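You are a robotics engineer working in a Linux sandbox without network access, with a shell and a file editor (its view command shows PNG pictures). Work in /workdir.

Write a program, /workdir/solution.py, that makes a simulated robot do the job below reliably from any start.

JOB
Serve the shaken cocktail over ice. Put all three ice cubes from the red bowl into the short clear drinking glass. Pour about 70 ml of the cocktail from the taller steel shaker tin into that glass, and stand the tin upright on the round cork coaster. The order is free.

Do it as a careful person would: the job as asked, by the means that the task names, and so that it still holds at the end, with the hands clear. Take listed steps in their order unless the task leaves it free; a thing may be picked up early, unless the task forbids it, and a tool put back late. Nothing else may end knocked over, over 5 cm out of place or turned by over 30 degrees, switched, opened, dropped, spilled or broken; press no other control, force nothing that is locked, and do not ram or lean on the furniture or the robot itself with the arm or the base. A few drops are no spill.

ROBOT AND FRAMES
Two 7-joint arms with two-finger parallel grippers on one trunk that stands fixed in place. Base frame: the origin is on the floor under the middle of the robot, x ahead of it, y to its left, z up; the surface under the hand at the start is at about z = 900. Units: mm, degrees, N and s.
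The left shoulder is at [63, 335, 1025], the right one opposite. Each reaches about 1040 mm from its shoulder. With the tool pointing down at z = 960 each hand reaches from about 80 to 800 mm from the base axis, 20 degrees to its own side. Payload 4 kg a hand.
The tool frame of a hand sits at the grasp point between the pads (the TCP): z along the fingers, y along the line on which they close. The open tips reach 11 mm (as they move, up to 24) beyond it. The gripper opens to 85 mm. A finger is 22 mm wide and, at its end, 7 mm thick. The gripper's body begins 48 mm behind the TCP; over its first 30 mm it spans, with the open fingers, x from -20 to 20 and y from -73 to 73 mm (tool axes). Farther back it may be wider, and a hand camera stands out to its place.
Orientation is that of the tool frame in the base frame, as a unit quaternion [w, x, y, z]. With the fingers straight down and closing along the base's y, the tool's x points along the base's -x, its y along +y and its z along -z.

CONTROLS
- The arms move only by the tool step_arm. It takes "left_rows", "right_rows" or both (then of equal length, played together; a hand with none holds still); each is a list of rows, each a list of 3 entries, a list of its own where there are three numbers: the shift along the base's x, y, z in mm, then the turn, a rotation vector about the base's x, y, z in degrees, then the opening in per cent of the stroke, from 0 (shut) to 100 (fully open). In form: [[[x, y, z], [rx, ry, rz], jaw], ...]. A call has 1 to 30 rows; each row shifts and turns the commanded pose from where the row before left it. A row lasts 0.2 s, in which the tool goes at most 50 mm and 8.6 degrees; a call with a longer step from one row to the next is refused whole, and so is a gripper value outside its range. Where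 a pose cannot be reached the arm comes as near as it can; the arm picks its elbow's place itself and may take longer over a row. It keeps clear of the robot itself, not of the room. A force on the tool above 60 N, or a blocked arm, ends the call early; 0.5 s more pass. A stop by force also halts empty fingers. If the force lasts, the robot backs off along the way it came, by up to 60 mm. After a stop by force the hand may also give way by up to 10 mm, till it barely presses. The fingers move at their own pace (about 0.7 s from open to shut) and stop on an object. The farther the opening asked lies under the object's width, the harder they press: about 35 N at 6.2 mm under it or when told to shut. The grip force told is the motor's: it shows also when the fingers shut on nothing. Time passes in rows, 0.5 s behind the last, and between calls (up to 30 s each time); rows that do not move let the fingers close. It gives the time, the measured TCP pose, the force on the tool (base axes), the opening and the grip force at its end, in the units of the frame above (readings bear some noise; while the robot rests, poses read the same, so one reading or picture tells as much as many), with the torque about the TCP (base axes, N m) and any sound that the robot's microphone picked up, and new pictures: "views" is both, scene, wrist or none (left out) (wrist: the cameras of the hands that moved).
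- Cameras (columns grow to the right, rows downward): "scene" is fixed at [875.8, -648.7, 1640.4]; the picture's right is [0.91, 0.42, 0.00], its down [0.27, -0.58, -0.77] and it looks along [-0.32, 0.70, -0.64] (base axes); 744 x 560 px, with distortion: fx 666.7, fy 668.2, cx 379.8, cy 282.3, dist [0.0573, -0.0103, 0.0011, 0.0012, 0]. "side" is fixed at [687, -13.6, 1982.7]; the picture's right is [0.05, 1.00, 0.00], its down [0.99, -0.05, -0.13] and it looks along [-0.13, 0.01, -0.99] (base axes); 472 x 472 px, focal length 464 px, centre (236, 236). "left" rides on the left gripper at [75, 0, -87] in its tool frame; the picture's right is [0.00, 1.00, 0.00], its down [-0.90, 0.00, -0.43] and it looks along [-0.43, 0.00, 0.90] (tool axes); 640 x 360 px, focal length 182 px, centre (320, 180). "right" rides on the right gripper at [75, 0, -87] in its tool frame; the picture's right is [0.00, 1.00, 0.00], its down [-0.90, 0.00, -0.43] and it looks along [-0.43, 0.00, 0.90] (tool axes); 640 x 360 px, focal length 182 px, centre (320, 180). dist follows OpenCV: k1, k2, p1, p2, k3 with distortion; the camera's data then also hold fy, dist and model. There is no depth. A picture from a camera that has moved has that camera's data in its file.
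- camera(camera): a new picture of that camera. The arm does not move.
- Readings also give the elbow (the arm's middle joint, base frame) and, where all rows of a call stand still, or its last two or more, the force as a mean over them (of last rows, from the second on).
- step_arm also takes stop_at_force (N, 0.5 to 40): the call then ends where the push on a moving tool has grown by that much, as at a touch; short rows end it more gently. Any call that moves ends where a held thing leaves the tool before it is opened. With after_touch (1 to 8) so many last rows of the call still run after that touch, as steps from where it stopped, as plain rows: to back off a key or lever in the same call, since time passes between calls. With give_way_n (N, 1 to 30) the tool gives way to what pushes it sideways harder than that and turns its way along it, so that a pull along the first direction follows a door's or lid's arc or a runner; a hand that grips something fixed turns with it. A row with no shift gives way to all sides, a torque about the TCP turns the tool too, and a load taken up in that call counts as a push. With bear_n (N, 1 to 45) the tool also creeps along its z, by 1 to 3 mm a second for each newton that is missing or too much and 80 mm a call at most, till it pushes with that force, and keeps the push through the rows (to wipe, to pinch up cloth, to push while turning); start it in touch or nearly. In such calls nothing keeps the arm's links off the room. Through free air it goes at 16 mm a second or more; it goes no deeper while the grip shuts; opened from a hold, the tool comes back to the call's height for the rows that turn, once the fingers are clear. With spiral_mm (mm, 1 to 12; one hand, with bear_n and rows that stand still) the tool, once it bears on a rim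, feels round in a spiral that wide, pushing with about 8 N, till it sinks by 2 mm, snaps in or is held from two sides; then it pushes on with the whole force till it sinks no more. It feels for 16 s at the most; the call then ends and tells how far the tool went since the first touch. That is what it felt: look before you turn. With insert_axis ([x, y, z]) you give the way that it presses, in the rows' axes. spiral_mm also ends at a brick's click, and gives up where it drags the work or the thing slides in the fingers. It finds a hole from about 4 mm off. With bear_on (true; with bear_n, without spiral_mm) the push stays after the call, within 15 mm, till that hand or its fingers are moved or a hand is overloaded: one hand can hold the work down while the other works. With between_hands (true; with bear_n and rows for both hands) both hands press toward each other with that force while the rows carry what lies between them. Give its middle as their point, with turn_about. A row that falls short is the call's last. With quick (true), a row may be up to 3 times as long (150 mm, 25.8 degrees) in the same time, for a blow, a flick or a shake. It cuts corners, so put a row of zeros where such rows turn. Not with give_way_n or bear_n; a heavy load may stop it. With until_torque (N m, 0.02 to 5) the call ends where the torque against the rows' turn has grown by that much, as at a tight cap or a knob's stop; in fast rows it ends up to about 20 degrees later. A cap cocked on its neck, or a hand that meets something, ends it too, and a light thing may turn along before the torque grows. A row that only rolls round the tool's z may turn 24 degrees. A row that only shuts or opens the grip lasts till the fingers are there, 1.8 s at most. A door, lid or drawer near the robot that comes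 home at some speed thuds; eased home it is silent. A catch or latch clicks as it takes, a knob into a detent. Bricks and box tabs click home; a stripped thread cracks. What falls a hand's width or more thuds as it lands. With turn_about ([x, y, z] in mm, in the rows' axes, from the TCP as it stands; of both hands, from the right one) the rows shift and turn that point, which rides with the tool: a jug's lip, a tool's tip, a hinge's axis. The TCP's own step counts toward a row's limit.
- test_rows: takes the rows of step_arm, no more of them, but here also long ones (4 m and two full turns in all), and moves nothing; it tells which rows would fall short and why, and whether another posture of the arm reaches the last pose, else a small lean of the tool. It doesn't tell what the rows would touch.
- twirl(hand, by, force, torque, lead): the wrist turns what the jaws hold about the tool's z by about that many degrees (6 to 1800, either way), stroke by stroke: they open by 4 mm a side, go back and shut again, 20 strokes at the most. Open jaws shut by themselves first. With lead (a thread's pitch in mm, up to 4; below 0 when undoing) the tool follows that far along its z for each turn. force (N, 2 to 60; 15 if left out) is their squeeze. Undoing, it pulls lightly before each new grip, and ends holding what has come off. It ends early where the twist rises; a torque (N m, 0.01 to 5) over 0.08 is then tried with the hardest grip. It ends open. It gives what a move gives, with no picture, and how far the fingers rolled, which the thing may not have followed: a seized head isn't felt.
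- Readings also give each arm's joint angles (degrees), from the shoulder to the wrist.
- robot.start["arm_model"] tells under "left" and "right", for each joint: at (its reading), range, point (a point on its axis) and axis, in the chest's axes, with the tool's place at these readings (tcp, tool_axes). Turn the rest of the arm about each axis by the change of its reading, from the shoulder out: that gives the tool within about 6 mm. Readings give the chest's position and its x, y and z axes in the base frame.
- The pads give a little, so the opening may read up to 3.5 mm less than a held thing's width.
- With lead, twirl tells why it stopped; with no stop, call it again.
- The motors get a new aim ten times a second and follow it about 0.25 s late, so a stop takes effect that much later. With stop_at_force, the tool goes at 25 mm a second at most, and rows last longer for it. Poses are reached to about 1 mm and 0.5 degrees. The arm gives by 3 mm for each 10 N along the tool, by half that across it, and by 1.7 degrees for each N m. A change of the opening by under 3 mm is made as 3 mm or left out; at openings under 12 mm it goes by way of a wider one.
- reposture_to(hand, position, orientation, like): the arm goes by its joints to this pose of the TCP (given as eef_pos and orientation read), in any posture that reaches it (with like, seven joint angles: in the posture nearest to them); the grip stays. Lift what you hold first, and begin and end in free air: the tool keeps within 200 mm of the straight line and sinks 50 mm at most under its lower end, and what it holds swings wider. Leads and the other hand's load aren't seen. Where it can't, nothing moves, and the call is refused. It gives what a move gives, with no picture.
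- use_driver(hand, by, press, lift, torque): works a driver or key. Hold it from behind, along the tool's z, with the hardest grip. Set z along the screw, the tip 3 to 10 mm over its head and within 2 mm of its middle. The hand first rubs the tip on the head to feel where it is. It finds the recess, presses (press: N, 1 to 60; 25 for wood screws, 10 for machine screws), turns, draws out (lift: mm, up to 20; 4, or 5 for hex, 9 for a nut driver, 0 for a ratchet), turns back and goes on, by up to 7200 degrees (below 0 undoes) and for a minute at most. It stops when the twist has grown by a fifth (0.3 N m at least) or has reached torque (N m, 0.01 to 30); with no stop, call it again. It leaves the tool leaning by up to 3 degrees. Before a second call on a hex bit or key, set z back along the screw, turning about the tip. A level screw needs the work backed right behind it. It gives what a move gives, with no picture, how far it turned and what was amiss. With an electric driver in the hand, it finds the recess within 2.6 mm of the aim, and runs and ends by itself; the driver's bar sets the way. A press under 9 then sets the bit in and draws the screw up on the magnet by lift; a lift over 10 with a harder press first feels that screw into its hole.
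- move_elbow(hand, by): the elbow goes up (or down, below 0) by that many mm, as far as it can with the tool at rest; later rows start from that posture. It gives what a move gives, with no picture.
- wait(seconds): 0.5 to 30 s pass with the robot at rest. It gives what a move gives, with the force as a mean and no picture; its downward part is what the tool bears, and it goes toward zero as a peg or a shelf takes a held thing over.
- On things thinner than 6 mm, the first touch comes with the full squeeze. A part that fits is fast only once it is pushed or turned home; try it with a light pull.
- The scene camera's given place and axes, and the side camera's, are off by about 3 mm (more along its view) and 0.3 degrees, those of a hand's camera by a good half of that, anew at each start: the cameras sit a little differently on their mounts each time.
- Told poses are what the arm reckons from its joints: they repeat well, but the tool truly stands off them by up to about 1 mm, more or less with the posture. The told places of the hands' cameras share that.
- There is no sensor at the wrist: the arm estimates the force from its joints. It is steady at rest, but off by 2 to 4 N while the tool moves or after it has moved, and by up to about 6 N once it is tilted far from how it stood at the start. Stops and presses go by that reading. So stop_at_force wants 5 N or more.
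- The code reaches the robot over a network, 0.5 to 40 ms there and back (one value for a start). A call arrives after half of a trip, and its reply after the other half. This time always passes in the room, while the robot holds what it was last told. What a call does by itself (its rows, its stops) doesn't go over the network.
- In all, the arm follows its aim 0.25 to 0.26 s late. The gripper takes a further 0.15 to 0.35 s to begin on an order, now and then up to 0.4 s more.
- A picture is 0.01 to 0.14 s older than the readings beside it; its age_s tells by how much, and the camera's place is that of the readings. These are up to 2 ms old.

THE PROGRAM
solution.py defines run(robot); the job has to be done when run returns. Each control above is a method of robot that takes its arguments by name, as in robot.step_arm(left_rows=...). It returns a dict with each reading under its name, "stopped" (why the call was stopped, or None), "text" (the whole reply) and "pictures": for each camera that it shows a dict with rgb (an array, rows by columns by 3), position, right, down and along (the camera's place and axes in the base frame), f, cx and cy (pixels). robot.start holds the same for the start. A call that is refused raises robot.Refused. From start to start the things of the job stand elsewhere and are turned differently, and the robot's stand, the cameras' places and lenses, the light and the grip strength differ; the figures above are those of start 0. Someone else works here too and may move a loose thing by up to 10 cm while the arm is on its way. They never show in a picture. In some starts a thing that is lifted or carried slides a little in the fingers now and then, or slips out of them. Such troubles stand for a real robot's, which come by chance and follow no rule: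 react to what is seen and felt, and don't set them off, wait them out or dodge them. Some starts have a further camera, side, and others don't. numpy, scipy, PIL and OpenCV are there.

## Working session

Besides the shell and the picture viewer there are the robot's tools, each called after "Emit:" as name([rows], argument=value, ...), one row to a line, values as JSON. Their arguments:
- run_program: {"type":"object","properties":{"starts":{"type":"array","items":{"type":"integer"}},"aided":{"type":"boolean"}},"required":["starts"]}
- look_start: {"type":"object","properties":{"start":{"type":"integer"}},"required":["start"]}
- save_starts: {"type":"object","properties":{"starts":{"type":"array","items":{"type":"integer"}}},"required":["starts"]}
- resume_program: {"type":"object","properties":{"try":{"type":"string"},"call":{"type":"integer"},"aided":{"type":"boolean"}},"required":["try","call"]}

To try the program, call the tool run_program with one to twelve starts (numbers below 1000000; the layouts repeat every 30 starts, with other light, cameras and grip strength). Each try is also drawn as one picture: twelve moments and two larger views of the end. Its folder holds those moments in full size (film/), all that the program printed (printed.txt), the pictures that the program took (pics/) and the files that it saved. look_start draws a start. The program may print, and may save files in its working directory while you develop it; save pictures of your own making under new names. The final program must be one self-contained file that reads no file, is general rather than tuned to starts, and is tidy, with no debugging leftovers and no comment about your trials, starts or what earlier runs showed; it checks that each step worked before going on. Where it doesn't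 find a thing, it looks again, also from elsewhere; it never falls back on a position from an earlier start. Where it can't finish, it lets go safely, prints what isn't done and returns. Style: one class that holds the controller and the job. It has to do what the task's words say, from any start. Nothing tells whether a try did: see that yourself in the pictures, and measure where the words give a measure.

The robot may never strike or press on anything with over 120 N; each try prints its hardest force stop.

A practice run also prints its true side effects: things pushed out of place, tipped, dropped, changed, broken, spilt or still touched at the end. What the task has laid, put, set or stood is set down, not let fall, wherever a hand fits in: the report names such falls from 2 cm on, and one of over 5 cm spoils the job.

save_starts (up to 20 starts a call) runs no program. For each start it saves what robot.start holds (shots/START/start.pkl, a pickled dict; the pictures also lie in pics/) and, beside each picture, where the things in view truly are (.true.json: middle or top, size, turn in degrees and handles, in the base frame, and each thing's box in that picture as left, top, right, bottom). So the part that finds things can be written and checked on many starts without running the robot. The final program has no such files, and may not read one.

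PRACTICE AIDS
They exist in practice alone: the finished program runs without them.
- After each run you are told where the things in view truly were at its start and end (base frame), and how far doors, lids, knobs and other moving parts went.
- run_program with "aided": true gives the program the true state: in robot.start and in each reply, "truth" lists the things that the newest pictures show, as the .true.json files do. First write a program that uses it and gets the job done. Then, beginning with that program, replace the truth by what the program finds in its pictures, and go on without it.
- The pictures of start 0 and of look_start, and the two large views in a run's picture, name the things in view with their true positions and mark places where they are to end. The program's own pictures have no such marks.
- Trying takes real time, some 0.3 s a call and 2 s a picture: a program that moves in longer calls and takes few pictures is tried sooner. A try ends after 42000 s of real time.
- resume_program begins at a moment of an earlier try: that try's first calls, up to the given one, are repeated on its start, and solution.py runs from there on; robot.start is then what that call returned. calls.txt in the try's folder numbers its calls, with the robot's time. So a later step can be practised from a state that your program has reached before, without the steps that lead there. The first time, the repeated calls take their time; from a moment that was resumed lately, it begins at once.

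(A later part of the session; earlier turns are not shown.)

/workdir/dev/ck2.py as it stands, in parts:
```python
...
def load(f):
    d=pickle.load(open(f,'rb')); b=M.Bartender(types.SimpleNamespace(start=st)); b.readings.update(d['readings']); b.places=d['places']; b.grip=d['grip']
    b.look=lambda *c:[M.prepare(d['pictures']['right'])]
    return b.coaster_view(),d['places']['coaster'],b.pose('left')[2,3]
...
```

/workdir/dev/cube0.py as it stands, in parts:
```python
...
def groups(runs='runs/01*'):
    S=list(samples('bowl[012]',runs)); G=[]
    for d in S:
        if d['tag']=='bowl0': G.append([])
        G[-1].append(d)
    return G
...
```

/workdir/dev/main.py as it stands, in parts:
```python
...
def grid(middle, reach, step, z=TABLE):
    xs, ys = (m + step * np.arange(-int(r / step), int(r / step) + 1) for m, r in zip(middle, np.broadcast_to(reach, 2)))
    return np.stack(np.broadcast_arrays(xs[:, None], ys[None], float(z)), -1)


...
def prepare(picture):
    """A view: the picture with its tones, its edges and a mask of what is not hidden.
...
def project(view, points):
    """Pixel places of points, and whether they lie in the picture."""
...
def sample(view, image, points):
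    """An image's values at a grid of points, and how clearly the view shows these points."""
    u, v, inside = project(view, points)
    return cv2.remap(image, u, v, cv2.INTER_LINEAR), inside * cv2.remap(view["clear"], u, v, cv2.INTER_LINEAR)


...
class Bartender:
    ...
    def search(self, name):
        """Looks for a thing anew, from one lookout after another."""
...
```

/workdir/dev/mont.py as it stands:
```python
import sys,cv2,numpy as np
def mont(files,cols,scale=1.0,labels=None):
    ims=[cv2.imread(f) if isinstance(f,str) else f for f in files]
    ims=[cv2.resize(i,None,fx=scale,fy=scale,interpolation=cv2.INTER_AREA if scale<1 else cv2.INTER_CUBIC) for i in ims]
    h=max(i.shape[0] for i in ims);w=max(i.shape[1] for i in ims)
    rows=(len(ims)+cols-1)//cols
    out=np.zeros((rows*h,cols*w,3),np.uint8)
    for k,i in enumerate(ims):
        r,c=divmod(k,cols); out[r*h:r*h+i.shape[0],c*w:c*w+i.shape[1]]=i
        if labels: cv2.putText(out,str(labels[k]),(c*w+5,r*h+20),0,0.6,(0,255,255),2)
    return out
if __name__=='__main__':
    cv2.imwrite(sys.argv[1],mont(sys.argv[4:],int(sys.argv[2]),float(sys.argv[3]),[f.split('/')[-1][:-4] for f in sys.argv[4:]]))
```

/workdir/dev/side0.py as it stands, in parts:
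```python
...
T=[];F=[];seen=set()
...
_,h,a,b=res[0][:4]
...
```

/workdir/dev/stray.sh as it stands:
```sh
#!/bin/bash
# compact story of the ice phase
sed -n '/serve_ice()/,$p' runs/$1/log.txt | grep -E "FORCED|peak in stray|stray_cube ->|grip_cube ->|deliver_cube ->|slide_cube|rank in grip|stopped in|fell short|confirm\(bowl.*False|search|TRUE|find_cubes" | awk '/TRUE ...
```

Emit:
run_program(starts=[105,112,113,116,118,119])

```text
start 105: the program ran to its end; ended at 264 s after 234 calls; force stops 0; side effects: none; picture: runs/039_start105/film.png
truly, at the start (base frame, mm): ice cube middle [529.0, -250.0, 916.0], turned 90.0 degrees; cocktail glass middle [806.0, 85.0, 958.0], turned 132.0 degrees; ice cube middle [558.0, -247.0, 916.0], turned 90.0 degrees; ice cube middle [498.0, -250.0, 917.0], turned 90.0 degrees; large shaker tin middle [537.0, 97.0, 989.0], turned -87.0 degrees; coaster middle [674.0, 133.0, 903.0], turned 97.0 degrees; rosemary sprig middle [408.0, 249.0, 909.0], turned -11.0 degrees; rosemary sprig middle [353.0, 264.0, 904.0], turned -30.0 degrees; rosemary sprig middle [364.0, 309.0, 922.0], turned 166.0 degrees; rosemary sprig middle [408.0, 307.0, 922.0], turned -100.0 degrees; rosemary sprig middle [386.0, 308.0, 913.0], turned 175.0 degrees; rosemary sprig middle [390.0, 303.0, 904.0], turned -54.0 degrees; rosemary sprig middle [348.0, 314.0, 904.0], turned -53.0 degrees; rosemary sprig middle [434.0, 297.0, 904.0], turned -55.0 degrees; rosemary sprig middle [382.0, 332.0, 911.0], turned 174.0 degrees; cocktail strainer middle [407.0, -116.0, 908.0], turned 116.0 degrees
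truly, at the end (base frame, mm): cocktail glass middle [805.0, 85.0, 958.0], turned 131.0 degrees; ice cube middle [805.0, 98.0, 959.0], turned -179.0 degrees; large shaker tin middle [675.0, 132.0, 995.0], turned -82.0 degrees; coaster middle [674.0, 133.0, 903.0], turned 97.0 degrees; twist-off cap middle [462.0, 528.0, 1124.0], turned 74.0 degrees; red ice bowl middle [523.0, -250.0, 948.0], turned 88.0 degrees; cocktail strainer middle [407.0, -116.0, 908.0], turned 116.0 degrees; twist-off cap middle [444.0, 624.0, 1124.0], turned 42.0 degrees; whiskey bottle middle [503.0, 430.0, 1058.0], turned 68.0 degrees; stripped rosemary stalk middle [615.0, -185.0, 901.0], turned -115.0 degrees; glass citrus juicer middle [603.0, -60.0, 941.0], turned 174.0 degrees; wooden muddler middle [480.0, -433.0, 921.0], turned -86.0 degrees; cream soda bottle middle [462.0, 528.0, 1012.0], turned 74.0 degrees; syrup bottle middle [361.0, 496.0, 997.0], turned 70.0 degrees; white mortar middle [316.0, -444.0, 925.0], turned 90.0 degrees; cream soda bottle middle [444.0, 624.0, 1012.0], turned 42.0 degrees
t=263.4 poured 67.7 served 3 coaster True side True

start 112: the program ran to its end; ended at 257 s after 236 calls; force stops 0; side effects: none; picture: runs/039_start112/film.png
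truly, at the start (base frame, mm): ice cube middle [529.0, -250.0, 916.0], turned 90.0 degrees; cocktail glass middle [761.0, -3.0, 958.0], turned 172.0 degrees; ice cube middle [558.0, -247.0, 916.0], turned 90.0 degrees; ice cube middle [498.0, -250.0, 917.0], turned 90.0 degrees; large shaker tin middle [341.0, 86.0, 989.0], turned -108.0 degrees; coaster middle [837.0, 161.0, 903.0], turned 131.0 degrees; cocktail strainer middle [407.0, -116.0, 908.0], turned 116.0 degrees; rosemary sprig middle [408.0, 249.0, 909.0], turned -11.0 degrees; rosemary sprig middle [353.0, 264.0, 904.0], turned -30.0 degrees; red ice bowl middle [528.0, -247.0, 948.0], turned 90.0 degrees; rosemary sprig middle [364.0, 309.0, 922.0], turned 166.0 degrees; rosemary sprig middle [408.0, 307.0, 922.0], turned -100.0 degrees; rosemary sprig middle [386.0, 308.0, 913.0], turned 175.0 degrees; rosemary sprig middle [390.0, 303.0, 904.0], turned -54.0 degrees; rosemary sprig middle [348.0, 314.0, 904.0], turned -53.0 degrees; rosemary sprig middle [434.0, 297.0, 904.0], turned -55.0 degrees
truly, at the end (base frame, mm): cocktail glass middle [760.0, -4.0, 958.0], turned 173.0 degrees; ice cube middle [749.0, -12.0, 951.0], turned 129.0 degrees; large shaker tin middle [838.0, 162.0, 995.0], turned -148.0 degrees; coaster middle [837.0, 161.0, 903.0], turned 131.0 degrees; twist-off cap middle [462.0, 528.0, 1124.0], turned 74.0 degrees; red ice bowl middle [528.0, -248.0, 948.0], turned 92.0 degrees; cocktail strainer middle [407.0, -116.0, 908.0], turned 116.0 degrees; twist-off cap middle [444.0, 624.0, 1124.0], turned 42.0 degrees; whiskey bottle middle [503.0, 430.0, 1058.0], turned 68.0 degrees; stripped rosemary stalk middle [615.0, -185.0, 901.0], turned -115.0 degrees; glass citrus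 juicer middle [603.0, -60.0, 941.0], turned 174.0 degrees; wooden muddler middle [480.0, -433.0, 921.0], turned -86.0 degrees; black pestle middle [307.0, -428.0, 946.0], turned 123.0 degrees; cream soda bottle middle [462.0, 528.0, 1012.0], turned 74.0 degrees; rosemary sprig middle [291.0, -443.0, 934.0], turned 117.0 degrees; syrup bottle middle [361.0, 496.0, 997.0], turned 70.0 degrees
t=256.7 poured 72.9 served 3 coaster True side True

start 113: the program ran to its end; ended at 254 s after 237 calls; force stops 0; side effects: none; picture: runs/039_start113/film.png
truly, at the start (base frame, mm): ice cube middle [629.0, -200.0, 916.0], turned 90.0 degrees; cocktail glass middle [624.0, 165.0, 958.0], turned 175.0 degrees; ice cube middle [658.0, -197.0, 916.0], turned 90.0 degrees; ice cube middle [598.0, -200.0, 917.0], turned 90.0 degrees; large shaker tin middle [479.0, 171.0, 989.0], turned -101.0 degrees; coaster middle [815.0, 159.0, 903.0], turned -106.0 degrees; cocktail strainer middle [507.0, -66.0, 908.0], turned 116.0 degrees; rosemary sprig middle [453.0, 314.0, 904.0], turned -30.0 degrees; black pestle middle [407.0, -378.0, 946.0], turned 123.0 degrees; rosemary sprig middle [464.0, 358.0, 922.0], turned 166.0 degrees; rosemary sprig middle [391.0, -393.0, 934.0], turned 117.0 degrees; rosemary sprig middle [508.0, 299.0, 909.0], turned -11.0 degrees; rosemary sprig middle [448.0, 364.0, 904.0], turned -53.0 degrees; rosemary sprig middle [487.0, 357.0, 913.0], turned 175.0 degrees; rosemary sprig middle [508.0, 357.0, 922.0], turned -100.0 degrees; red ice bowl middle [628.0, -197.0, 948.0], turned 90.0 degrees
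truly, at the end (base frame, mm): cocktail glass middle [624.0, 165.0, 958.0], turned 176.0 degrees; ice cube middle [633.0, 177.0, 944.0], turned 141.0 degrees; ice cube middle [616.0, 154.0, 951.0], turned 140.0 degrees; large shaker tin middle [813.0, 160.0, 995.0], turned -110.0 degrees; coaster middle [815.0, 159.0, 903.0], turned -106.0 degrees; red ice bowl middle [628.0, -197.0, 948.0], turned 90.0 degrees; twist-off cap middle [562.0, 578.0, 1124.0], turned 74.0 degrees; black pestle middle [407.0, -378.0, 946.0], turned 123.0 degrees; cocktail strainer middle [507.0, -66.0, 908.0], turned 116.0 degrees; rosemary sprig middle [391.0, -393.0, 934.0], turned 117.0 degrees; white mortar middle [416.0, -394.0, 925.0], turned 90.0 degrees; wooden muddler middle [580.0, -383.0, 921.0], turned -86.0 degrees; twist-off cap middle [544.0, 674.0, 1124.0], turned 42.0 degrees; whiskey bottle middle [604.0, 480.0, 1058.0], turned 68.0 degrees; syrup bottle middle [461.0, 546.0, 997.0], turned 70.0 degrees; stripped rosemary stalk middle [715.0, -135.0, 901.0], turned -115.0 degrees
t=253.7 poured 72.9 served 3 coaster True side True

start 116: the program ran to its end; ended at 660 s after 649 calls; force stops 0; side effects: none; picture: runs/039_start116/film.png
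truly, at the start (base frame, mm): ice cube middle [629.0, -200.0, 916.0], turned 90.0 degrees; cocktail glass middle [622.0, 144.0, 958.0], turned 91.0 degrees; ice cube middle [658.0, -197.0, 916.0], turned 90.0 degrees; ice cube middle [598.0, -200.0, 917.0], turned 90.0 degrees; large shaker tin middle [468.0, 187.0, 989.0], turned 169.0 degrees; coaster middle [895.0, 231.0, 903.0], turned -180.0 degrees; small shaker tin middle [513.0, -532.0, 970.0], turned 90.0 degrees; rosemary sprig middle [391.0, -393.0, 934.0], turned 117.0 degrees; black pestle middle [407.0, -378.0, 946.0], turned 123.0 degrees; white mortar middle [416.0, -394.0, 925.0], turned 90.0 degrees; rosemary sprig middle [453.0, 314.0, 904.0], turned -30.0 degrees; rosemary sprig middle [508.0, 299.0, 909.0], turned -11.0 degrees; rosemary sprig middle [464.0, 358.0, 922.0], turned 166.0 degrees; rosemary sprig middle [448.0, 364.0, 904.0], turned -53.0 degrees; rosemary sprig middle [508.0, 357.0, 922.0], turned -100.0 degrees; rosemary sprig middle [487.0, 357.0, 913.0], turned 175.0 degrees
truly, at the end (base frame, mm): ice cube middle [630.0, 137.0, 947.0], turned 89.0 degrees; cocktail glass middle [622.0, 144.0, 958.0], turned 91.0 degrees; ice cube middle [663.0, 80.0, 912.0], turned -35.0 degrees; large shaker tin middle [897.0, 238.0, 995.0], turned 163.0 degrees; coaster middle [895.0, 231.0, 903.0], turned -180.0 degrees; red ice bowl middle [625.0, -193.0, 948.0], turned 90.0 degrees; twist-off cap middle [562.0, 578.0, 1124.0], turned 74.0 degrees; black pestle middle [407.0, -378.0, 946.0], turned 123.0 degrees; cocktail strainer middle [507.0, -66.0, 908.0], turned 116.0 degrees; rosemary sprig middle [391.0, -393.0, 934.0], turned 117.0 degrees; white mortar middle [416.0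, -394.0, 925.0], turned 90.0 degrees; wooden muddler middle [580.0, -383.0, 921.0], turned -86.0 degrees; twist-off cap middle [544.0, 674.0, 1124.0], turned 42.0 degrees; whiskey bottle middle [604.0, 480.0, 1058.0], turned 68.0 degrees; syrup bottle middle [461.0, 546.0, 997.0], turned 70.0 degrees; small shaker tin middle [513.0, -532.0, 970.0], turned 90.0 degrees
Not done: only 2 of 3 ice cubes were put into the glass
t=659.7 poured 72.9 served 2 coaster True side True

start 118: the program ran to its end; ended at 270 s after 243 calls; force stops 0; side effects: none; picture: runs/039_start118/film.png
truly, at the start (base frame, mm): ice cube middle [579.0, -200.0, 916.0], turned 90.0 degrees; cocktail glass middle [877.0, 83.0, 958.0], turned 94.0 degrees; ice cube middle [608.0, -197.0, 916.0], turned 90.0 degrees; ice cube middle [548.0, -200.0, 917.0], turned 90.0 degrees; large shaker tin middle [361.0, 111.0, 989.0], turned 163.0 degrees; coaster middle [675.0, 186.0, 903.0], turned 84.0 degrees; black pestle middle [357.0, -378.0, 946.0], turned 123.0 degrees; rosemary sprig middle [341.0, -393.0, 934.0], turned 117.0 degrees; cocktail strainer middle [457.0, -66.0, 908.0], turned 116.0 degrees; rosemary sprig middle [403.0, 314.0, 904.0], turned -30.0 degrees; rosemary sprig middle [458.0, 299.0, 909.0], turned -11.0 degrees; white mortar middle [366.0, -394.0, 925.0], turned 90.0 degrees; red ice bowl middle [578.0, -197.0, 948.0], turned 90.0 degrees; rosemary sprig middle [414.0, 358.0, 922.0], turned 166.0 degrees; rosemary sprig middle [458.0, 357.0, 922.0], turned -100.0 degrees; rosemary sprig middle [437.0, 357.0, 913.0], turned 175.0 degrees
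truly, at the end (base frame, mm): cocktail glass middle [877.0, 83.0, 958.0], turned 94.0 degrees; large shaker tin middle [676.0, 187.0, 995.0], turned 132.0 degrees; coaster middle [675.0, 186.0, 903.0], turned 84.0 degrees; red ice bowl middle [579.0, -199.0, 948.0], turned 90.0 degrees; twist-off cap middle [512.0, 578.0, 1124.0], turned 74.0 degrees; cocktail strainer middle [457.0, -66.0, 908.0], turned 116.0 degrees; black pestle middle [357.0, -378.0, 946.0], turned 123.0 degrees; wooden muddler middle [530.0, -383.0, 921.0], turned -86.0 degrees; white mortar middle [366.0, -394.0, 925.0], turned 90.0 degrees; twist-off cap middle [494.0, 674.0, 1124.0], turned 42.0 degrees; whiskey bottle middle [554.0, 480.0, 1058.0], turned 68.0 degrees; stripped rosemary stalk middle [665.0, -135.0, 901.0], turned -115.0 degrees; glass citrus juicer middle [653.0, -11.0, 941.0], turned 174.0 degrees; syrup bottle middle [411.0, 546.0, 997.0], turned 70.0 degrees; small shaker tin middle [463.0, -532.0, 970.0], turned 90.0 degrees; cream soda bottle middle [512.0, 578.0, 1012.0], turned 74.0 degrees
t=269.9 poured 67.7 served 3 coaster True side True

start 119: the program ran to its end; ended at 279 s after 243 calls; force stops 0; side effects: none; picture: runs/039_start119/film.png
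truly, at the start (base frame, mm): ice cube middle [529.0, -250.0, 916.0], turned 90.0 degrees; cocktail glass middle [807.0, -18.0, 958.0], turned -17.0 degrees; ice cube middle [558.0, -247.0, 916.0], turned 90.0 degrees; ice cube middle [498.0, -250.0, 917.0], turned 90.0 degrees; large shaker tin middle [372.0, 116.0, 989.0], turned -116.0 degrees; coaster middle [624.0, 179.0, 903.0], turned -68.0 degrees; cocktail strainer middle [407.0, -116.0, 908.0], turned 116.0 degrees; rosemary sprig middle [408.0, 249.0, 909.0], turned -11.0 degrees; black pestle middle [307.0, -428.0, 946.0], turned 123.0 degrees; red ice bowl middle [528.0, -247.0, 948.0], turned 90.0 degrees; rosemary sprig middle [353.0, 264.0, 904.0], turned -30.0 degrees; rosemary sprig middle [291.0, -443.0, 934.0], turned 117.0 degrees; rosemary sprig middle [408.0, 307.0, 922.0], turned -100.0 degrees; rosemary sprig middle [364.0, 309.0, 922.0], turned 166.0 degrees; rosemary sprig middle [386.0, 308.0, 913.0], turned 175.0 degrees; rosemary sprig middle [390.0, 303.0, 904.0], turned -54.0 degrees
truly, at the end (base frame, mm): cocktail glass middle [806.0, -18.0, 958.0], turned -18.0 degrees; ice cube middle [794.0, -24.0, 952.0], turned 117.0 degrees; large shaker tin middle [618.0, 176.0, 995.0], turned -146.0 degrees; coaster middle [624.0, 179.0, 903.0], turned -68.0 degrees; twist-off cap middle [462.0, 528.0, 1124.0], turned 74.0 degrees; red ice bowl middle [528.0, -247.0, 948.0], turned 90.0 degrees; cocktail strainer middle [407.0, -116.0, 908.0], turned 116.0 degrees; twist-off cap middle [444.0, 624.0, 1124.0], turned 42.0 degrees; whiskey bottle middle [503.0, 430.0, 1058.0], turned 68.0 degrees; stripped rosemary stalk middle [615.0, -185.0, 901.0], turned -115.0 degrees; glass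 citrus juicer middle [603.0, -60.0, 941.0], turned 174.0 degrees; wooden muddler middle [480.0, -433.0, 921.0], turned -86.0 degrees; black pestle middle [307.0, -428.0, 946.0], turned 123.0 degrees; cream soda bottle middle [462.0, 528.0, 1012.0], turned 74.0 degrees; syrup bottle middle [361.0, 496.0, 997.0], turned 70.0 degrees; white mortar middle [316.0, -444.0, 925.0], turned 90.0 degrees
t=278.7 poured 78.1 served 3 coaster True side True
```

```bash
cd /workdir; dev/stray.sh 039_start116 210 | head -75; grep -h "CAN'T" runs/039*/log.txt | cut -c1-220 | head -20
```

```text
 138.4 find_cubes -> [[628, -199, 0, 0.28],[597, -197, 90, 0.27],[658, -195, 90, 0.26]]
 138.4 rank in grip_cube Choice(5,room 93,[[597, -197, 90, 0.27],0.00,90,44])
 148.6 grip_cube -> True
 161.1 deliver_cube -> True
 176.1 find_cubes -> [[628, -199, 90, 0.26],[658, -195, 97.5, 0.24]]
 176.1 rank in grip_cube Choice(1.9,room 71,[[628, -199, 90, 0.26],0.00,90,44])
 185.8 grip_cube -> True
 198.4 deliver_cube -> True
 213.5 find_cubes -> [[658, -195, 90, 0.24]]
 213.5 rank in grip_cube Choice(6.7,room 41,[[658, -195, 90, 0.24],0.00,90,44])
 223.4 grip_cube -> True
 227.6 move(right,<631,-121,1054.6 h8 p84 r1.2>,<576,28,1070 h23 p71.3 r1.2>,<548,102,1077.7 h30 p65 r0>,speed=180,turn=40) -> STOP <569,47,1071.9 h24 p69.7 r0.8> F[0, -0.7, 2.3] w18 j[33, 31, -9, 63, 10, 66, -
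 227.6 deliver_cube -> False
 243 find_cubes -> [[670, -213, 112.5, 0.03]]
 243 peak in stray_cube [4.41,[685, 72]]
 250 find_cubes -> [[672, 63, 142.5, 0.2]]
 250 find_cubes -> [[672, 63, 45, 0.18]]
 250 stray_cube -> [[672, 63, 142.5, 0.2]]
 250 rank in grip_cube Choice(-134.6,room 23,[[672, 63, 142.5, 0.2],52.50,56,56])
 259.7 move(right,<652,37,962.5 h53 p56 r0>,<668,57,925.2 h53 p56 r0>,speed=25,stop_at_force=14) -> STOP <668,54,935.3 h52 p55.3 r-0.9> F[-0.2, 0.3, 3.3] w56 j[12, 44, -27, 76, 10, 29, 18] 
 261.9 grip_cube -> False
 278.8 find_cubes -> [[613, -186, 150, 0.03]]
 278.8 peak in stray_cube [3.80,[730, -96]]
 285.9 find_cubes -> [[733, -95, 0, 0.01]]
 285.9 find_cubes -> [[729, -97, 82.5, 0.03]]
 285.9 peak in stray_cube [3.55,[751, -66]]
 292.5 find_cubes -> [[752, -52, 142.5, -0.05]]
 292.5 find_cubes -> [[751, -57, 52.5, -0.01]]
 292.5 peak in stray_cube [3.55,[685, 72]]
 299.3 find_cubes -> [[672, 63, 142.5, 0.12]]
 299.3 find_cubes -> [[672, 63, 45, 0.09]]
 299.3 stray_cube -> [[672, 63, 142.5, 0.12]]
 299.3 rank in grip_cube Choice(-162.7,room 13,[[672, 63, 142.5, 0.12],52.50,72,56])
 308.3 move(right,<661,49,968.1 h53 p72 r0>,<670,60,925.3 h53 p72 r0>,speed=25,stop_at_force=14) -> STOP <671,58,936 h52 p71.2 r-0.7> F[0.3, -0.8, 2.2] w56 j[22, 51, -17, 51, 9, 60, 16] 
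 310.5 grip_cube -> False
 326.8 find_cubes -> [[626, -195, 52.5, 0.03]]
 326.8 peak in stray_cube [3.98,[730, -96]]
 333.8 find_cubes -> [[733, -91, 0, 0.02]]
 333.8 find_cubes -> [[717, -87, 82.5, 0.05]]
 333.8 stray_cube -> [[717, -87, 82.5, 0.05]]
 333.8 rank in grip_cube Choice(-143.8,room -6,[[717, -87, 82.5, 0.05],10.50,90,56])
 342.6 move(right,<687,-58,955.1 h-44 p44 r0>,<710,-81,923.9 h-44 p44 r0>,speed=25,stop_at_force=14) -> STOP <692,-61,953.1 h-43 p44.4 r1.7> F[1.2, -2.4, 0.7] w56 j[50, 52, 20, 60, 32, 64, -95] 
 344.9 grip_cube -> False
 362.7 find_cubes -> [[610, -187, 67.5, 0.03]]
 362.7 peak in stray_cube [4.19,[754, -72]]
 368.3 find_cubes -> [[755, -65, 105, 0.09]]
 368.3 find_cubes -> [[757, -63, 105, 0.09]]
 368.3 stray_cube -> [[757, -63, 105, 0.09]]
 368.3 rank in grip_cube Choice(-169.2,room 19,[[757, -63, 105, 0.09],-3.00,72,56])
 376.1 move(right,<739,-62,968.1 h-3 p72 r0>,<753,-63,925.3 h-3 p72 r0>,speed=25,stop_at_force=14) -> STOP <747,-63,955.8 h-3 p71.5 r1.5> F[-1, -0.8, 2.2] w56 j[22, 52, -3, 43, 10, 67, -30] 
 378.3 grip_cube -> False
 393.3 find_cubes -> [[613, -185, 150, 0.03]]
 393.3 peak in stray_cube [4.47,[790, -24]]
 399.5 find_cubes -> [[783, -22, 37.5, -0.03]]
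 399.5 find_cubes -> [[783, -20, 127.5, 0.02]]
 399.5 peak in stray_cube [3.91,[772, 48]]
 404.6 find_cubes -> [[783, 56, 135, 0.09]]
 404.6 find_cubes -> [[787, 46, 37.5, 0.1]]
 404.6 stray_cube -> [[787, 46, 37.5, 0.1]]
 404.6 rank in grip_cube Choice(-137.9,room 70,[[787, 46, 37.5, 0.1],37.50,56,56])
 413.3 move(right,<761,26,962.5 h38 p56 r0>,<781,42,925.2 h38 p56 r0>,speed=25,stop_at_force=14) -> STOP <778,38,948.7 h38 p55.4 r0.5> F[0.1, -0.5, 3.5] w56 j[15, 53, -21, 52, 13, 42, 6] 
 415.5 grip_cube -> False
 432.5 find_cubes -> [[611, -186, 60, 0.03]]
 432.5 peak in stray_cube [5.36,[793, -21]]
 438.7 find_cubes -> [[790, -14, 127.5, -0]]
 438.7 find_cubes -> [[790, -20, 45, 0.05]]
 438.7 stray_cube -> [[790, -20, 45, 0.05]]
 438.7 rank in grip_cube Choice(-132.9,room 10,[[790, -20, 45, 0.05],45.00,72,56])
 446.4 move(right,<777,-33,968.1 h45 p72 r0>,<787,-23,925.3 h45 p72 r0>,speed=25,stop_at_force=14) -> STOP <787,-27,941.2 h46 p71 r1.2> F[0.4, -0.5, 1.9] w56 j[16, 68, -20, 14, 10, 81, 23] 
 448.6 grip_cube -> False
 466.8 find_cubes -> [[670, -199, 0, 0.03]]
 466.8 peak in stray_cube [4.87,[763, -60]]
 474.9 find_cubes -> [[769, -72, 127.5, 0]]
 474.9 find_cubes -> [[774, -66, 37.5, -0.01]]
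 474.9 peak in stray_cube [4.19,[766, 63]]
 243.0   CAN'T follow Choice(-133.3,room -14,None) right hand would fall short: row 1 (row 1: joint 4 at its end (1 is at the shoulder); short by 10.0 mm and 0.0 degrees; no clear posture reaches the last pose from here;
 250.0   CAN'T follow Choice(-4192.5,room -74,None) right hand would fall short: row 1 (row 1: joint 4 at its end (1 is at the shoulder); short by 89.0 mm and 45.0 degrees; no clear posture reaches the last pose from her
 285.9   CAN'T follow Choice(-1235.1,room -56,None) right hand would fall short: row 1 (row 1: joint 4 at its end (1 is at the shoulder); short by 75.0 mm and 0.0 degrees; no clear posture reaches the last pose from here
 292.5   CAN'T follow Choice(-7728.6,room -83,None) right hand would fall short: row 1 (row 1: joint 4 at its end (1 is at the shoulder); short by 106.0 mm and 0.0 degrees; no clear posture reaches the last pose from her
 292.5   CAN'T follow Choice(-129.8,room -14,None) right hand would fall short: row 1 (row 1: joint 4 at its end (1 is at the shoulder); short by 21.0 mm and 1.0 degrees; no clear posture reaches the last pose from here;
 299.3   CAN'T follow Choice(-4192.5,room -74,None) right hand would fall short: row 1 (row 1: joint 4 at its end (1 is at the shoulder); short by 89.0 mm and 45.0 degrees; no clear posture reaches the last pose from her
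 333.8   CAN'T follow Choice(-1235.2,room -56,None) right hand would fall short: row 1 (row 1: joint 4 at its end (1 is at the shoulder); short by 73.0 mm and 0.0 degrees; no clear posture reaches the last pose from here
 368.3   CAN'T follow Choice(-8078.6,room -84,None) right hand would fall short: row 1 (row 1: joint 4 at its end (1 is at the shoulder); short by 72.0 mm and 23.0 degrees; no clear posture reaches the last pose from her
 393.3   CAN'T follow Choice(-150.5,room -23,None) right hand would fall short: row 1 (row 1: joint 4 at its end (1 is at the shoulder); short by 41.0 mm and 2.0 degrees; no clear posture reaches the last pose from here;
 399.5   CAN'T follow Choice(-189011.4,room -131,None) right hand would fall short: row 1 (row 1: joint 4 at its end (1 is at the shoulder); short by 51.0 mm and 29.0 degrees; no clear posture reaches the last pose from 
 399.5   CAN'T follow Choice(-858.7,room -50,None) right hand would fall short: row 1 (row 1: joint 4 at its end (1 is at the shoulder); short by 52.0 mm and 9.0 degrees; no clear posture reaches the last pose from here;
 404.6   CAN'T follow Choice(-376342.4,room -142,None) right hand would fall short: row 1 (row 1: joint 4 at its end (1 is at the shoulder); short by 70.0 mm and 36.0 degrees; no clear posture reaches the last pose from 
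 432.5   CAN'T follow Choice(-189.9,room -27,None) right hand would fall short: row 1 (row 1: joint 4 at its end (1 is at the shoulder); short by 48.0 mm and 2.0 degrees; no clear posture reaches the last pose from here;
 438.7   CAN'T follow Choice(-241135.1,room -135,None) right hand would fall short: row 1 (row 1: joint 4 at its end (1 is at the shoulder); short by 52.0 mm and 31.0 degrees; no clear posture reaches the last pose from 
 474.9   CAN'T follow Choice(-17577.7,room -96,None) right hand would fall short: row 1 (row 1: joint 4 at its end (1 is at the shoulder); short by 123.0 mm and 0.0 degrees; no clear posture reaches the last pose from he
 474.9   CAN'T follow Choice(-1196.1,room -55,None) right hand would fall short: row 1 (row 1: joint 4 at its end (1 is at the shoulder); short by 193.0 mm and 11.0 degrees; no clear posture reaches the last pose from he
 479.4   CAN'T follow Choice(-392430.9,room -142,None) right hand would fall short: row 1 (row 1: joint 4 at its end (1 is at the shoulder); short by 72.0 mm and 37.0 degrees; no clear posture reaches the last pose from 
 479.4   CAN'T follow Choice(-194.4,room -28,None) right hand would fall short: row 1 (row 1: joint 4 at its end (1 is at the shoulder); short by 42.0 mm and 0.0 degrees; no clear posture reaches the last pose from here;
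 483.9   CAN'T follow Choice(-208365.7,room -133,None) right hand would fall short: row 1 (row 1: joint 4 at its end (1 is at the shoulder); short by 51.0 mm and 30.0 degrees; no clear posture reaches the last pose from 
 483.9   CAN'T follow Choice(-217255.8,room -133,None) right hand would fall short: row 1 (row 1: the arm is stretched; short by 37.0 mm and 22.0 degrees; no clear posture reaches the last pose from here)
```

```bash
cd /workdir; python dev/brief.py '039*' | cut -c1-330 | grep -v "^  !" ; grep -c "left the tool" runs/039*/log.txt
```

```text
== 039_start105
 rooms plan_pour:31 plan_pour:46 plan_pour:41 plan_drop:35 plan_stan:31 put_on_co:85 grip_cube:136 plan_drop:36 deliver_c:33 grip_cube:133 plan_drop:35 deliver_c:32 grip_cube:132 plan_drop:35 deliver_c:31 watch ['48', '65', '65']
 sight ti79 ti76 gl66 gl68 gl82 gl81 gl82 co87 ti72 bo77 bo80 gl55 gl46 bo76 bo79 gl59 gl47 bo76 bo83 gl52 gl45
 level 22 39 62 57 57 59 71 67 65 71 | cork ['0.79 n 1342', '0.68 n 435'] | change [] | cubes [['0.24', '0.24', '0.2'], ['0.24', '0.21'], ['0.25']]
 slips <2,0,-0.2 p-0.5> <0,0,0.0 p0.0> <-0,0,-0.5 p0.0> <0,0,1.0 p0.0> <-2,0,-0.5 p0.5> w ['32.00', '31.50', '31.50']
== 039_start112
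 rooms plan_pour:73 plan_pour:73 plan_drop:56 plan_stan:52 put_on_co:91 grip_cube:135 plan_drop:56 deliver_c:33 grip_cube:153 plan_drop:57 deliver_c:33 grip_cube:162 plan_drop:57 deliver_c:35 watch ['58', '61']
 sight ti68 ti72 gl79 gl83 gl83 gl84 co68 ti68 bo85 bo84 gl66 gl61 bo85 bo85 gl62 gl57 bo85 bo90 gl61 gl57
 level 32 34 54 53 50 55 71 65 65 65 78 71 72 72 | cork ['0.59 n 1681', '0.50 n 390'] | change [] | cubes [['0.29', '0.29', '0.26'], ['0.31', '0.3'], ['0.31']]
 slips <3,0,-0.5 p-1.0> <0,0,0.2 p0.0> <0,0,-0.5 p0.0> <-0,0,0.5 p0.0> <0,0,0.0 p0.0> w ['31.90', '31.50', '31.50']
== 039_start113
 rooms plan_pour:25 plan_pour:61 plan_drop:73 plan_stan:26 put_on_co:39 grip_cube:41 plan_drop:73 deliver_c:33 grip_cube:37 plan_drop:74 deliver_c:22 grip_cube:31 plan_drop:74 deliver_c:20 watch ['-15', '27']
 sight ti68 ti77 gl89 gl05 gl05 gl05 co86 ti79 bo64 bo71 gl69 gl56 bo63 bo68 gl66 gl52 bo63 bo72 gl63 gl49
 level 0 29 50 49 50 49 62 60 60 65 71 67 65 65 76 72 72 72 | cork ['0.77 n 1750', '0.69 n 319'] | change [] | cubes [['0.19', '0.18', '0.17'], ['0.15', '0.13'], ['0.14']]
 slips <3,0,-1.2 p-0.5> <0,0,0.0 p0.0> <-2,0,-0.7 p0.5> <2,0,1.0 p-0.5> <0,0,0.0 p0.0> w ['32.10', '31.60', '31.60']
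== 039_start116
 rooms plan_pour:21 plan_pour:43 plan_drop:56 plan_stan:27 put_on_co:89 grip_cube:93 plan_drop:56 deliver_c:33 grip_cube:71 plan_drop:57 deliver_c:34 grip_cube:41 plan_drop:57 deliver_c:34 grip_cube:23 grip_cube:13 grip_cube:-6 grip_cube:19 grip_cube:70 grip_cube:10 grip_cube:6 grip_cube:38 grip_cube:5 grip_cube:29 grip_cube:24 
 sight ti70 ti77 gl80 gl91 gl91 gl91 co76 ti70 bo76 bo66 gl60 gl58 bo77 bo73 gl63 gl53 bo74 bo78 bo76 bo77 bo77 bo77 bo75 bo77 bo78 bo77 bo73 bo76 bo76 bo78
 level 0 13 39 50 53 51 53 76 71 74 72 | cork ['0.76 n 1760', '0.83 n 207'] | change ['0.94'] | cubes [['0.28', '0.27', '0.26'], ['0.26', '0.24'], ['0.24'], ['0.03'], ['0.2'], ['0.18'], ['0.03'], ['0.01'], ['0.03'], ['-0.05'], ['-0.01'], ['0.12'], ['0.09'], ['0.03'], ['0.02'], ['0.05'], ['0.03'], ['0.09'], ['0.09'], ['0.03'], ['
 slips <4,0,-1.7 p-1.0> <0,0,0.2 p0.0> <0,0,-0.5 p0.0> <-2,0,0.3 p0.5> <1,0,0.3 p-0.5> w ['31.70', '31.70', '32.00', '18.00']
== 039_start118
 rooms plan_pour:59 plan_pour:56 plan_pour:57 plan_drop:48 plan_stan:38 put_on_co:81 grip_cube:136 plan_drop:48 deliver_c:33 grip_cube:116 plan_drop:47 deliver_c:34 grip_cube:87 plan_drop:47 deliver_c:34 watch ['41', '41', '41']
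 sight ti73 ti69 gl64 gl63 gl75 gl68 gl70 co78 ti74 bo72 bo74 gl59 gl42 bo71 bo72 gl47 gl46 bo72 bo75 gl49 gl47
 level 15 35 41 55 60 62 57 72 65 67 69 | cork ['0.81 n 1383', '0.72 n 435'] | change [] | cubes [['0.22', '0.22', '0.18'], ['0.18', '0.16'], ['0.18']]
 slips <2,0,-0.5 p-0.5> <-1,0,-12.5 p0.0> <0,0,0.0 p0.0> <1,0,0.3 p-0.5> <-1,0,0.3 p0.5> w ['31.60', '31.60', '32.00']
== 039_start119
 rooms plan_pour:90 plan_pour:90 plan_drop:55 plan_stan:49 put_on_co:62 grip_cube:140 plan_drop:55 deliver_c:35 grip_cube:154 plan_drop:55 deliver_c:34 grip_cube:162 plan_drop:55 deliver_c:35 watch ['62', '62']
 sight ti68 ti69 gl74 gl88 gl81 gl82 co70 ti74 bo67 bo76 gl63 gl47 bo69 bo69 gl64 gl47 bo68 bo78 gl61 gl50
 level 0 33 51 48 48 47 62 55 57 57 72 64 64 64 83 78 78 79 | cork ['0.72 n 1401', '0.69 n 375'] | change [] | cubes [['0.26', '0.23', '0.19'], ['0.25', '0.24'], ['0.24']]
 slips <5,0,-3.0 p-0.5> <0,0,-0.5 p0.0> <1,0,0.8 p0.0> <-2,0,0.0 p0.5> <4,0,-0.2 p-1.0> w ['32.00', '31.60', '31.60']
runs/039_start105/log.txt:0
runs/039_start112/log.txt:0
runs/039_start113/log.txt:0
runs/039_start116/log.txt:1
runs/039_start118/log.txt:0
runs/039_start119/log.txt:0
```

```bash
cd /workdir; cat dev/strayset.py | head -30; cat > dev/landings.py <<'EOF'
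import glob,re,ast,numpy as np
for d in sorted(glob.glob('/workdir/runs/*/log.txt')):
    L=open(d).read().splitlines()
    if not any('FORCED' in l for l in L): continue
    pl=None; prev={}; drop=None
    for l in L:
        m=re.search(r"\{'tin'.*\}",l)
        if m: pl={k:np.array(ast.literal_eval(v)) for k,v in ast.literal_eval(m.group(0)).items()}
        if pl and 'b0' not in locals() or pl and 'survey ->' in l: b0=pl['bowl']
        if 'FORCED' in l: drop=[float(x) for x in re.search(r'<([-\d.]+),([-\d.]+),([-\d.]+)',l).groups()]
        if 'TRUE' in l:
            try: T=ast.literal_eval(l.split('TRUE ')[1])
            except: continue
            if drop:
                new=[k for k in T if all(np.hypot(k[0]-p[0],k[1]-p[1])>6 for p in prev) and np.hypot(*(k[:2]-pl['bowl']))>55 and np.hypot(*(k[:2]-pl['glass']))>30]
                s=''
                for k in new:
                    c=np.array(k[:2]); s+=f" -> {k} tilt {T[k][1]} moved {np.hypot(*(c-drop[:2])):.0f} bowl {np.hypot(*(c-pl['bowl'])):.0f} juicer {np.hypot(*(c-b0-(75,186))):.0f} strainer {np.hypot(*(c-b0-(-121,131))):.0f} glass {np.hypot(*(c-pl['glass'])):.0f} reach {np.hypot(*(c-(63,-335))):.0f}"
                print(d.split('/')[-2],[round(x) for x in drop],s or 'bowl/unseen'); drop=None
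            prev={**prev,**T} if T else prev
EOF
python dev/landings.py; ls runs/039_start116/*.pkl | sed -n 40,75p | xargs -n1 basename | tr '\n' ' '; grep -n "look #" runs/039_start116/log.txt | awk '$2>240 && $2<262' | head; cat dev/crop.py
```

```text
import sys,pickle,cv2,numpy as np,glob,re,ast
sys.path.insert(0,'/workdir/dev')
import main as M
def cases(pats):
    for pat in pats:
      for run in sorted(glob.glob(f'/workdir/runs/{pat}')):
        true={};looks=None
        for l in open(run+'/log.txt'):
            if 'TRUE' in l: true=ast.literal_eval(l.split('TRUE ')[1])
            m=re.search(r'peak in stray_cube \[(.*?),(\[.*?\])',l)
            if m: nov,place,looks=float(m.group(1)),np.array(eval(m.group(2))),[]
            m=re.search(r'look #(\d+)',l)
            if m and looks is not None: looks.append(int(m.group(1)))
            if 'stray_cube ->' in l and looks:
                fs=[glob.glob(f'{run}/{n:03d}_*.pkl') for n in looks]
                if all(fs):
                    near=[(k,v) for k,v in true.items() if np.hypot(*(np.array(k[:2])-place))<30]
                    yield run[14:],nov,place,near,[f[0] for f in fs]
                looks=None
if __name__=='__main__':
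    from mont import mont
    ims=[];labs=[]
    for run,nov,place,near,fs in cases(sys.argv[1:]):
        vs=[M.prepare(pickle.load(open(f,'rb'))['pictures']['right']) for f in fs]
        c=M.find_cubes(vs,place,12,1,900)[0]
        print(run,nov,place,near,len(fs),np.round(c,2))
028_start10 [689, -240, 1058] bowl/unseen
028_start10 [750, -152, 1070]  -> (809.0, -166.0, 912.0) tilt 0 moved 61 bowl 246 juicer 191 strainer 358 glass 177 reach 765
028_start16 [584, -58, 1065] bowl/unseen
028_start16 [581, -21, 1069]  -> (602.0, -43.0, 912.0) tilt 0 moved 30 bowl 205 juicer 105 strainer 119 glass 242 reach 613
028_start16 [609, 111, 1082] bowl/unseen
028_start3 [560, -210, 1055] bowl/unseen
028_start3 [549, -41, 1075]  -> (440.0, 12.0, 912.0) tilt 0 moved 121 bowl 341 juicer 244 strainer 178 glass 171 reach 512
028_start3 [543, 18, 1082] bowl/unseen
028_start38 [592, -130, 1062]  -> (635.0, -147.0, 914.0) tilt 94 moved 46 bowl 148 juicer 78 strainer 129 glass 288 reach 602
032_start10 [634, -144, 1061] bowl/unseen
032_start10 [726, -143, 1068]  -> (784.0, -205.0, 913.0) tilt 95 moved 85 bowl 210 juicer 198 strainer 342 glass 218 reach 733
032_start10 [719, -43, 1080]  -> (709.0, -69.0, 932.0) tilt 78 moved 28 bowl 232 juicer 59 strainer 258 glass 130 reach 699
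032_start16 [618, -53, 1064]  -> (621.0, -106.0, 912.0) tilt 180 moved 53 bowl 140 juicer 95 strainer 113 glass 301 reach 603
032_start16 [584, 40, 1072] bowl/unseen
032_start38 [585, -134, 1059]  -> (546.0, 91.0, 913.0) tilt 180 moved 228 bowl 396 juicer 253 strainer 257 glass 113 reach 644
032_start38 [592, -5, 1070]  -> (632.0, 55.0, 914.0) tilt 95 moved 72 bowl 350 juicer 178 strainer 251 glass 85 reach 690
032_start38 [568, 93, 1079]  -> (606.0, 107.0, 915.0) tilt 95 moved 40 bowl 402 juicer 236 strainer 288 glass 53 reach 700
032_start73 [588, -202, 1054] bowl/unseen
032_start73 [590, -50, 1067]  -> (630.0, -65.0, 912.0) tilt 0 moved 43 bowl 233 juicer 85 strainer 157 glass 197 reach 628
032_start74 [591, -52, 1062] bowl/unseen
032_start74 [515, 23, 1068] bowl/unseen
038_start10 [661, -220, 1056] bowl/unseen
038_start10 [762, -150, 1070]  -> (856.0, -187.0, 913.0) tilt 95 moved 101 bowl 287 juicer 241 strainer 407 glass 203 reach 807
038_start10 [718, -42, 1081]  -> (716.0, -66.0, 930.0) tilt 16 moved 24 bowl 228 juicer 65 strainer 266 glass 124 reach 706
038_start16 [585, -63, 1064]  -> (620.0, -131.0, 915.0) tilt 95 moved 76 bowl 116 juicer 109 strainer 112 glass 326 reach 593
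038_start16 [584, 43, 1071] bowl/unseen
038_start16 [578, 140, 1080]  -> (603.0, 64.0, 912.0) tilt 0 moved 80 bowl 312 juicer 162 strainer 204 glass 140 reach 671
038_start74 [504, -56, 1060] bowl/unseen
040_overview.pkl 041_peek.pkl 042_peek.pkl 043_peek.pkl 044_grip_cube.pkl 045_deliver_cube.pkl 046_deliver_cube.pkl 047_overview.pkl 048_peek.pkl 049_peek.pkl 050_peek.pkl 051_grip_cube.pkl 052_overview.pkl 053_peek.pkl 054_peek.pkl 055_peek.pkl 056_peek.pkl 057_peek.pkl 058_overview.pkl 059_peek.pkl 060_peek.pkl 061_peek.pkl 062_peek.pkl 063_peek.pkl 064_peek.pkl 065_peek.pkl 066_peek.pkl 067_peek.pkl 068_peek.pkl 069_overview.pkl 070_peek.pkl 071_peek.pkl 072_peek.pkl 073_peek.pkl 074_peek.pkl 075_overview.pkl 300: 243.0   look #55 ('right',)
311: 246.9   look #56 ('right',)
314: 250.0   look #57 ('right',)
import sys,pickle,cv2,numpy as np,glob
sys.path.insert(0,'dev')
import main as M
from mont import mont
name,z,half,scale,cols=sys.argv[1],float(sys.argv[2]),int(sys.argv[3]),float(sys.argv[4]),int(sys.argv[5])
ims=[];labs=[]
for f in sys.argv[6:]:
    d=pickle.load(open(f,'rb')); v=M.prepare(d['pictures']['right'])
    u,w,_=M.project(v,np.array([*d['places'][name],z]))
    u,w=int(np.clip(u,0,639)),int(np.clip(w,0,359))
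    im=cv2.copyMakeBorder(v['rgb'][...,::-1],half,half,half,half,cv2.BORDER_CONSTANT)[w:w+2*half,u:u+2*half]
    ims.append(im);labs.append(f.split('/')[-1][:3])
cv2.imwrite('view/a.png',mont(ims,cols,scale,labs))
```

```bash
cd /workdir; python - <<'EOF'
import sys,pickle,cv2,numpy as np
sys.path.insert(0,'dev')
import main as M
ims=[]
for n in (56,57):
    d=pickle.load(open(f'runs/039_start116/{n:03d}_peek.pkl','rb')); v=M.prepare(d['pictures']['right'])
    pl=M.grid((690,40),130,0.5,924.)
    im,seen=M.sample(v,v['rgb'],pl)
    ims.append(np.ascontiguousarray(im[::-1,::-1,::-1]))
    print(v['position'])
d=pickle.load(open('runs/039_start116/052_overview.pkl','rb')); v=M.prepare(d['pictures']['scene'])
u,w,_=M.project(v,np.array([690,30,940.])); u,w=int(u),int(w)
ims.append(cv2.resize(v['rgb'][w-85:w+85,u-85:u+85,::-1],ims[0].shape[:2],interpolation=cv2.INTER_CUBIC))
cv2.imwrite('view/a.png',np.hstack(ims))
EOF
```

```text
[ 588.7   71.6 1120.3]
[ 684.5  -22.9 1121. ]
```

View /workdir/view/a.png

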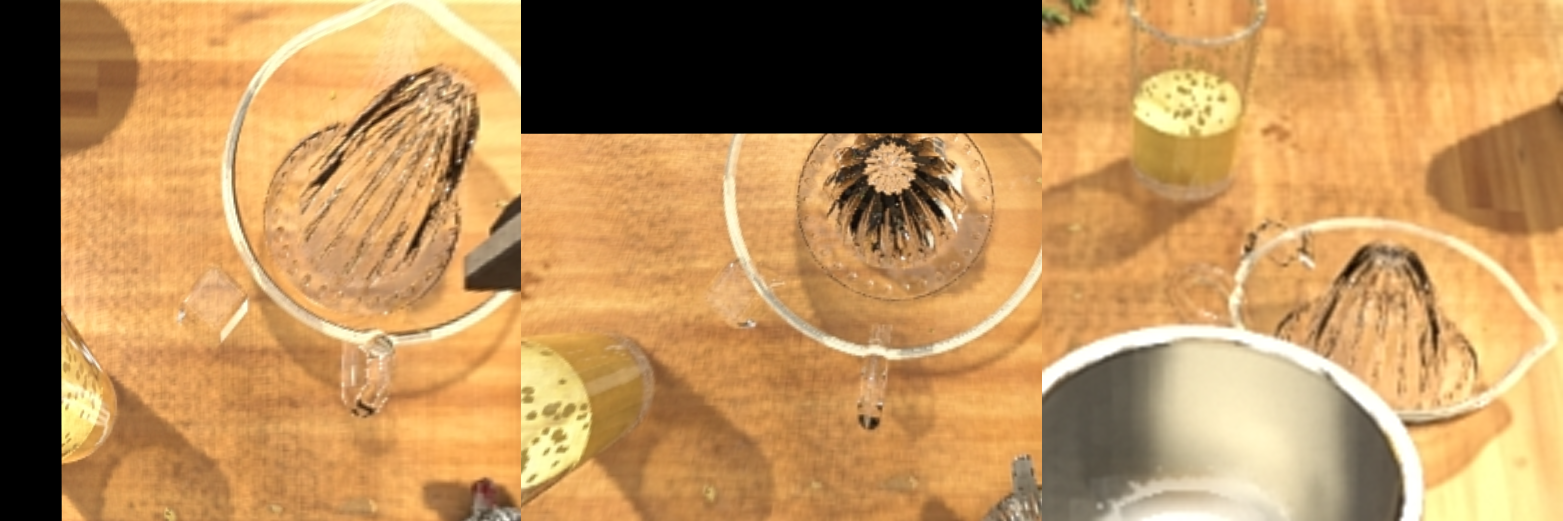

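```bash
cd /workdir; cat dev/pours.py; python dev/pours.py '03[1-9]*' | cut -c1-260; cat dev/dump.py
```

```text
import sys,re,glob
for pat in sys.argv[1:]:
  for f in sorted(glob.glob(f'runs/{pat}/log.txt')):
    out=[];inside=False;tilt=None
    for l in open(f):
        if ' fill(' in l: inside=True
        if 'fill ->' in l: inside=False
        if not inside: continue
        m=re.search(r'move\(left,<.*? r(-?[\d.]+)>',l)
        if m: tilt=m.group(1)
        m=re.search(r'drink_level.*-> (.*)',l)
        if m and float(m.group(1))>0: out.append(f"{tilt}:{float(m.group(1)):.0f}")
    print(f.split('/')[1],' '.join(out))
032_start10 78.0:1 80.0:34 81.4:53 73.4:51 73.4:53 73.4:54 82.1:69 74.1:56 74.1:64 74.1:63 82.4:76 74.4:71 74.4:71 74.4:69
032_start16 78.0:17 80.0:44 81.0:49 73.0:55 73.0:54 73.0:55 81.6:68 73.6:68 73.6:63 73.6:64 81.9:73 73.9:68 73.9:68 73.9:68
032_start38 78.0:23 79.9:41 81.0:54 73.0:54 73.0:54 73.0:54 81.7:75 73.7:71 73.7:68 73.7:71
032_start73 78.0:14 80.0:40 81.2:51 73.2:51 73.2:52 73.2:52 81.9:64 73.9:59 73.9:61 73.9:59 82.4:75 74.4:78 74.4:71 74.4:71
032_start74 80.0:23 81.9:43 82.9:69 74.9:63 74.9:63 74.9:63 83.2:76 75.2:71 75.2:73 75.2:69
033_start44 76.0:1 78.0:1 80.0:31 81.6:63 73.6:52 73.6:49 73.6:52 82.3:68 74.3:61 74.3:63 74.3:61 82.7:73 74.7:64 74.7:64 74.7:66 82.9:76 74.9:73 74.9:71 74.9:76
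033_start49 78.0:23 79.9:41 81.0:47 73.0:43 73.0:42 73.0:42 82.2:61 74.2:56 74.2:57 74.2:56 82.7:73 74.7:63 74.7:63 74.7:63 83.0:80 75.0:73 75.0:73 75.0:73
033_start51 76.0:4 78.0:30 79.6:42 80.7:54 72.7:55 72.7:54 72.7:55 81.3:71 73.3:64 73.3:63 73.3:66 81.6:75 73.6:73 73.6:73 73.6:73
033_start55 80.0:29 81.6:55 73.6:53 73.6:54 73.6:53 82.3:64 74.3:57 74.3:57 74.3:57 82.8:71 74.8:69 74.8:68 74.8:71
035_start51 78.0:20 80.0:41 81.2:52 73.2:56 73.2:55 73.2:55 81.8:68 73.8:63 73.8:63 73.8:63 82.1:76 74.1:73 74.1:73 74.1:73
035_start64 78.0:32 79.5:53 71.5:48 71.5:47 71.5:48 80.4:61 72.4:59 72.4:61 72.4:64 80.8:71 72.8:66 72.8:68 72.8:68
035_start69 76.0:1 78.0:27 79.7:44 80.8:55 72.8:54 72.8:53 72.8:53 81.5:75 73.5:69 73.5:69 73.5:66
036_start51 
037_start51 
038_start10 80.0:19 82.0:42 83.1:68 75.1:61 75.1:66 75.1:66 83.3:71 75.3:64 75.3:66 75.3:66 83.5:73 75.5:69 75.5:69 75.5:71
038_start16 78.0:19 80.0:42 81.1:66 73.1:56 73.1:55 73.1:56 81.7:73 73.7:69 73.7:66 73.7:66 81.9:78 73.9:68 73.9:69 73.9:71
038_start74 76.0:8 78.0:15 80.0:45 72.0:44 72.0:43 72.0:47 81.0:61 73.0:56 73.0:59 73.0:59 81.5:71 73.5:64 73.5:66 73.5:66 81.7:76 73.7:71 73.7:73 73.7:71
039_start105 78.0:22 79.9:40 81.1:63 73.1:57 73.1:57 73.1:59 81.6:71 73.6:68 73.6:66 73.6:71
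039_start112 78.0:32 79.5:34 80.9:55 72.9:54 72.9:51 72.9:56 81.6:71 73.6:66 73.6:66 73.6:66 81.8:78 73.8:71 73.8:73 73.8:73
039_start113 76.0:1 78.0:30 79.6:51 71.6:49 71.6:51 71.6:49 80.4:63 72.4:61 72.4:61 72.4:66 80.8:71 72.8:68 72.8:66 72.8:66 81.0:76 73.0:73 73.0:73 73.0:73
039_start116 76.0:1 78.0:14 80.0:40 81.2:51 73.2:54 73.2:52 73.2:54 81.9:76 73.9:71 73.9:75 73.9:73
039_start118 78.0:16 80.0:35 81.4:42 82.5:56 74.5:61 74.5:63 74.5:57 82.9:73 74.9:66 74.9:68 74.9:69
039_start119 76.0:1 78.0:33 79.5:52 71.5:48 71.5:48 71.5:47 80.3:63 72.3:56 72.3:57 72.3:57 80.8:73 72.8:64 72.8:64 72.8:64 81.1:83 73.1:78 73.1:78 73.1:80


_whole = run
def run(robot):
    _whole(robot)
    bot = _STATE["bot"]; _say("DUMP")
    glass = bot.places["glass"]; bot.opening["right"] = 85
    options = []
    for heading in range(10, 110, 5):
        grasp = frame([*glass, 978], heading, 25)
        options.append(([moved(grasp, 170 * UP - 70 * ahead(heading)), moved(grasp, -60 * ahead(heading)), grasp], 0, heading))
    choice = bot.rank("right", options, ["tin", "bowl"], np.array([[*(bot.places["bowl"] + [75, 186]), 930, 70]]))[0]
    bot.move("right", *choice.route[:2]); bot.move("right", choice.route[2], speed=50)
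    bot.set_fingers("right", 60)
    bot.move("right", moved(choice.route[2], 190 * UP), speed=60)
    bot.move("right", frame([870, -130, 1130], 25, 15), speed=70, turn=15)
    for roll in (60, 87, 112):
        bot.move("right", frame([870, -130, 1110], 25, 15, -roll), speed=60, turn=20)
    bot.wait(5)
```

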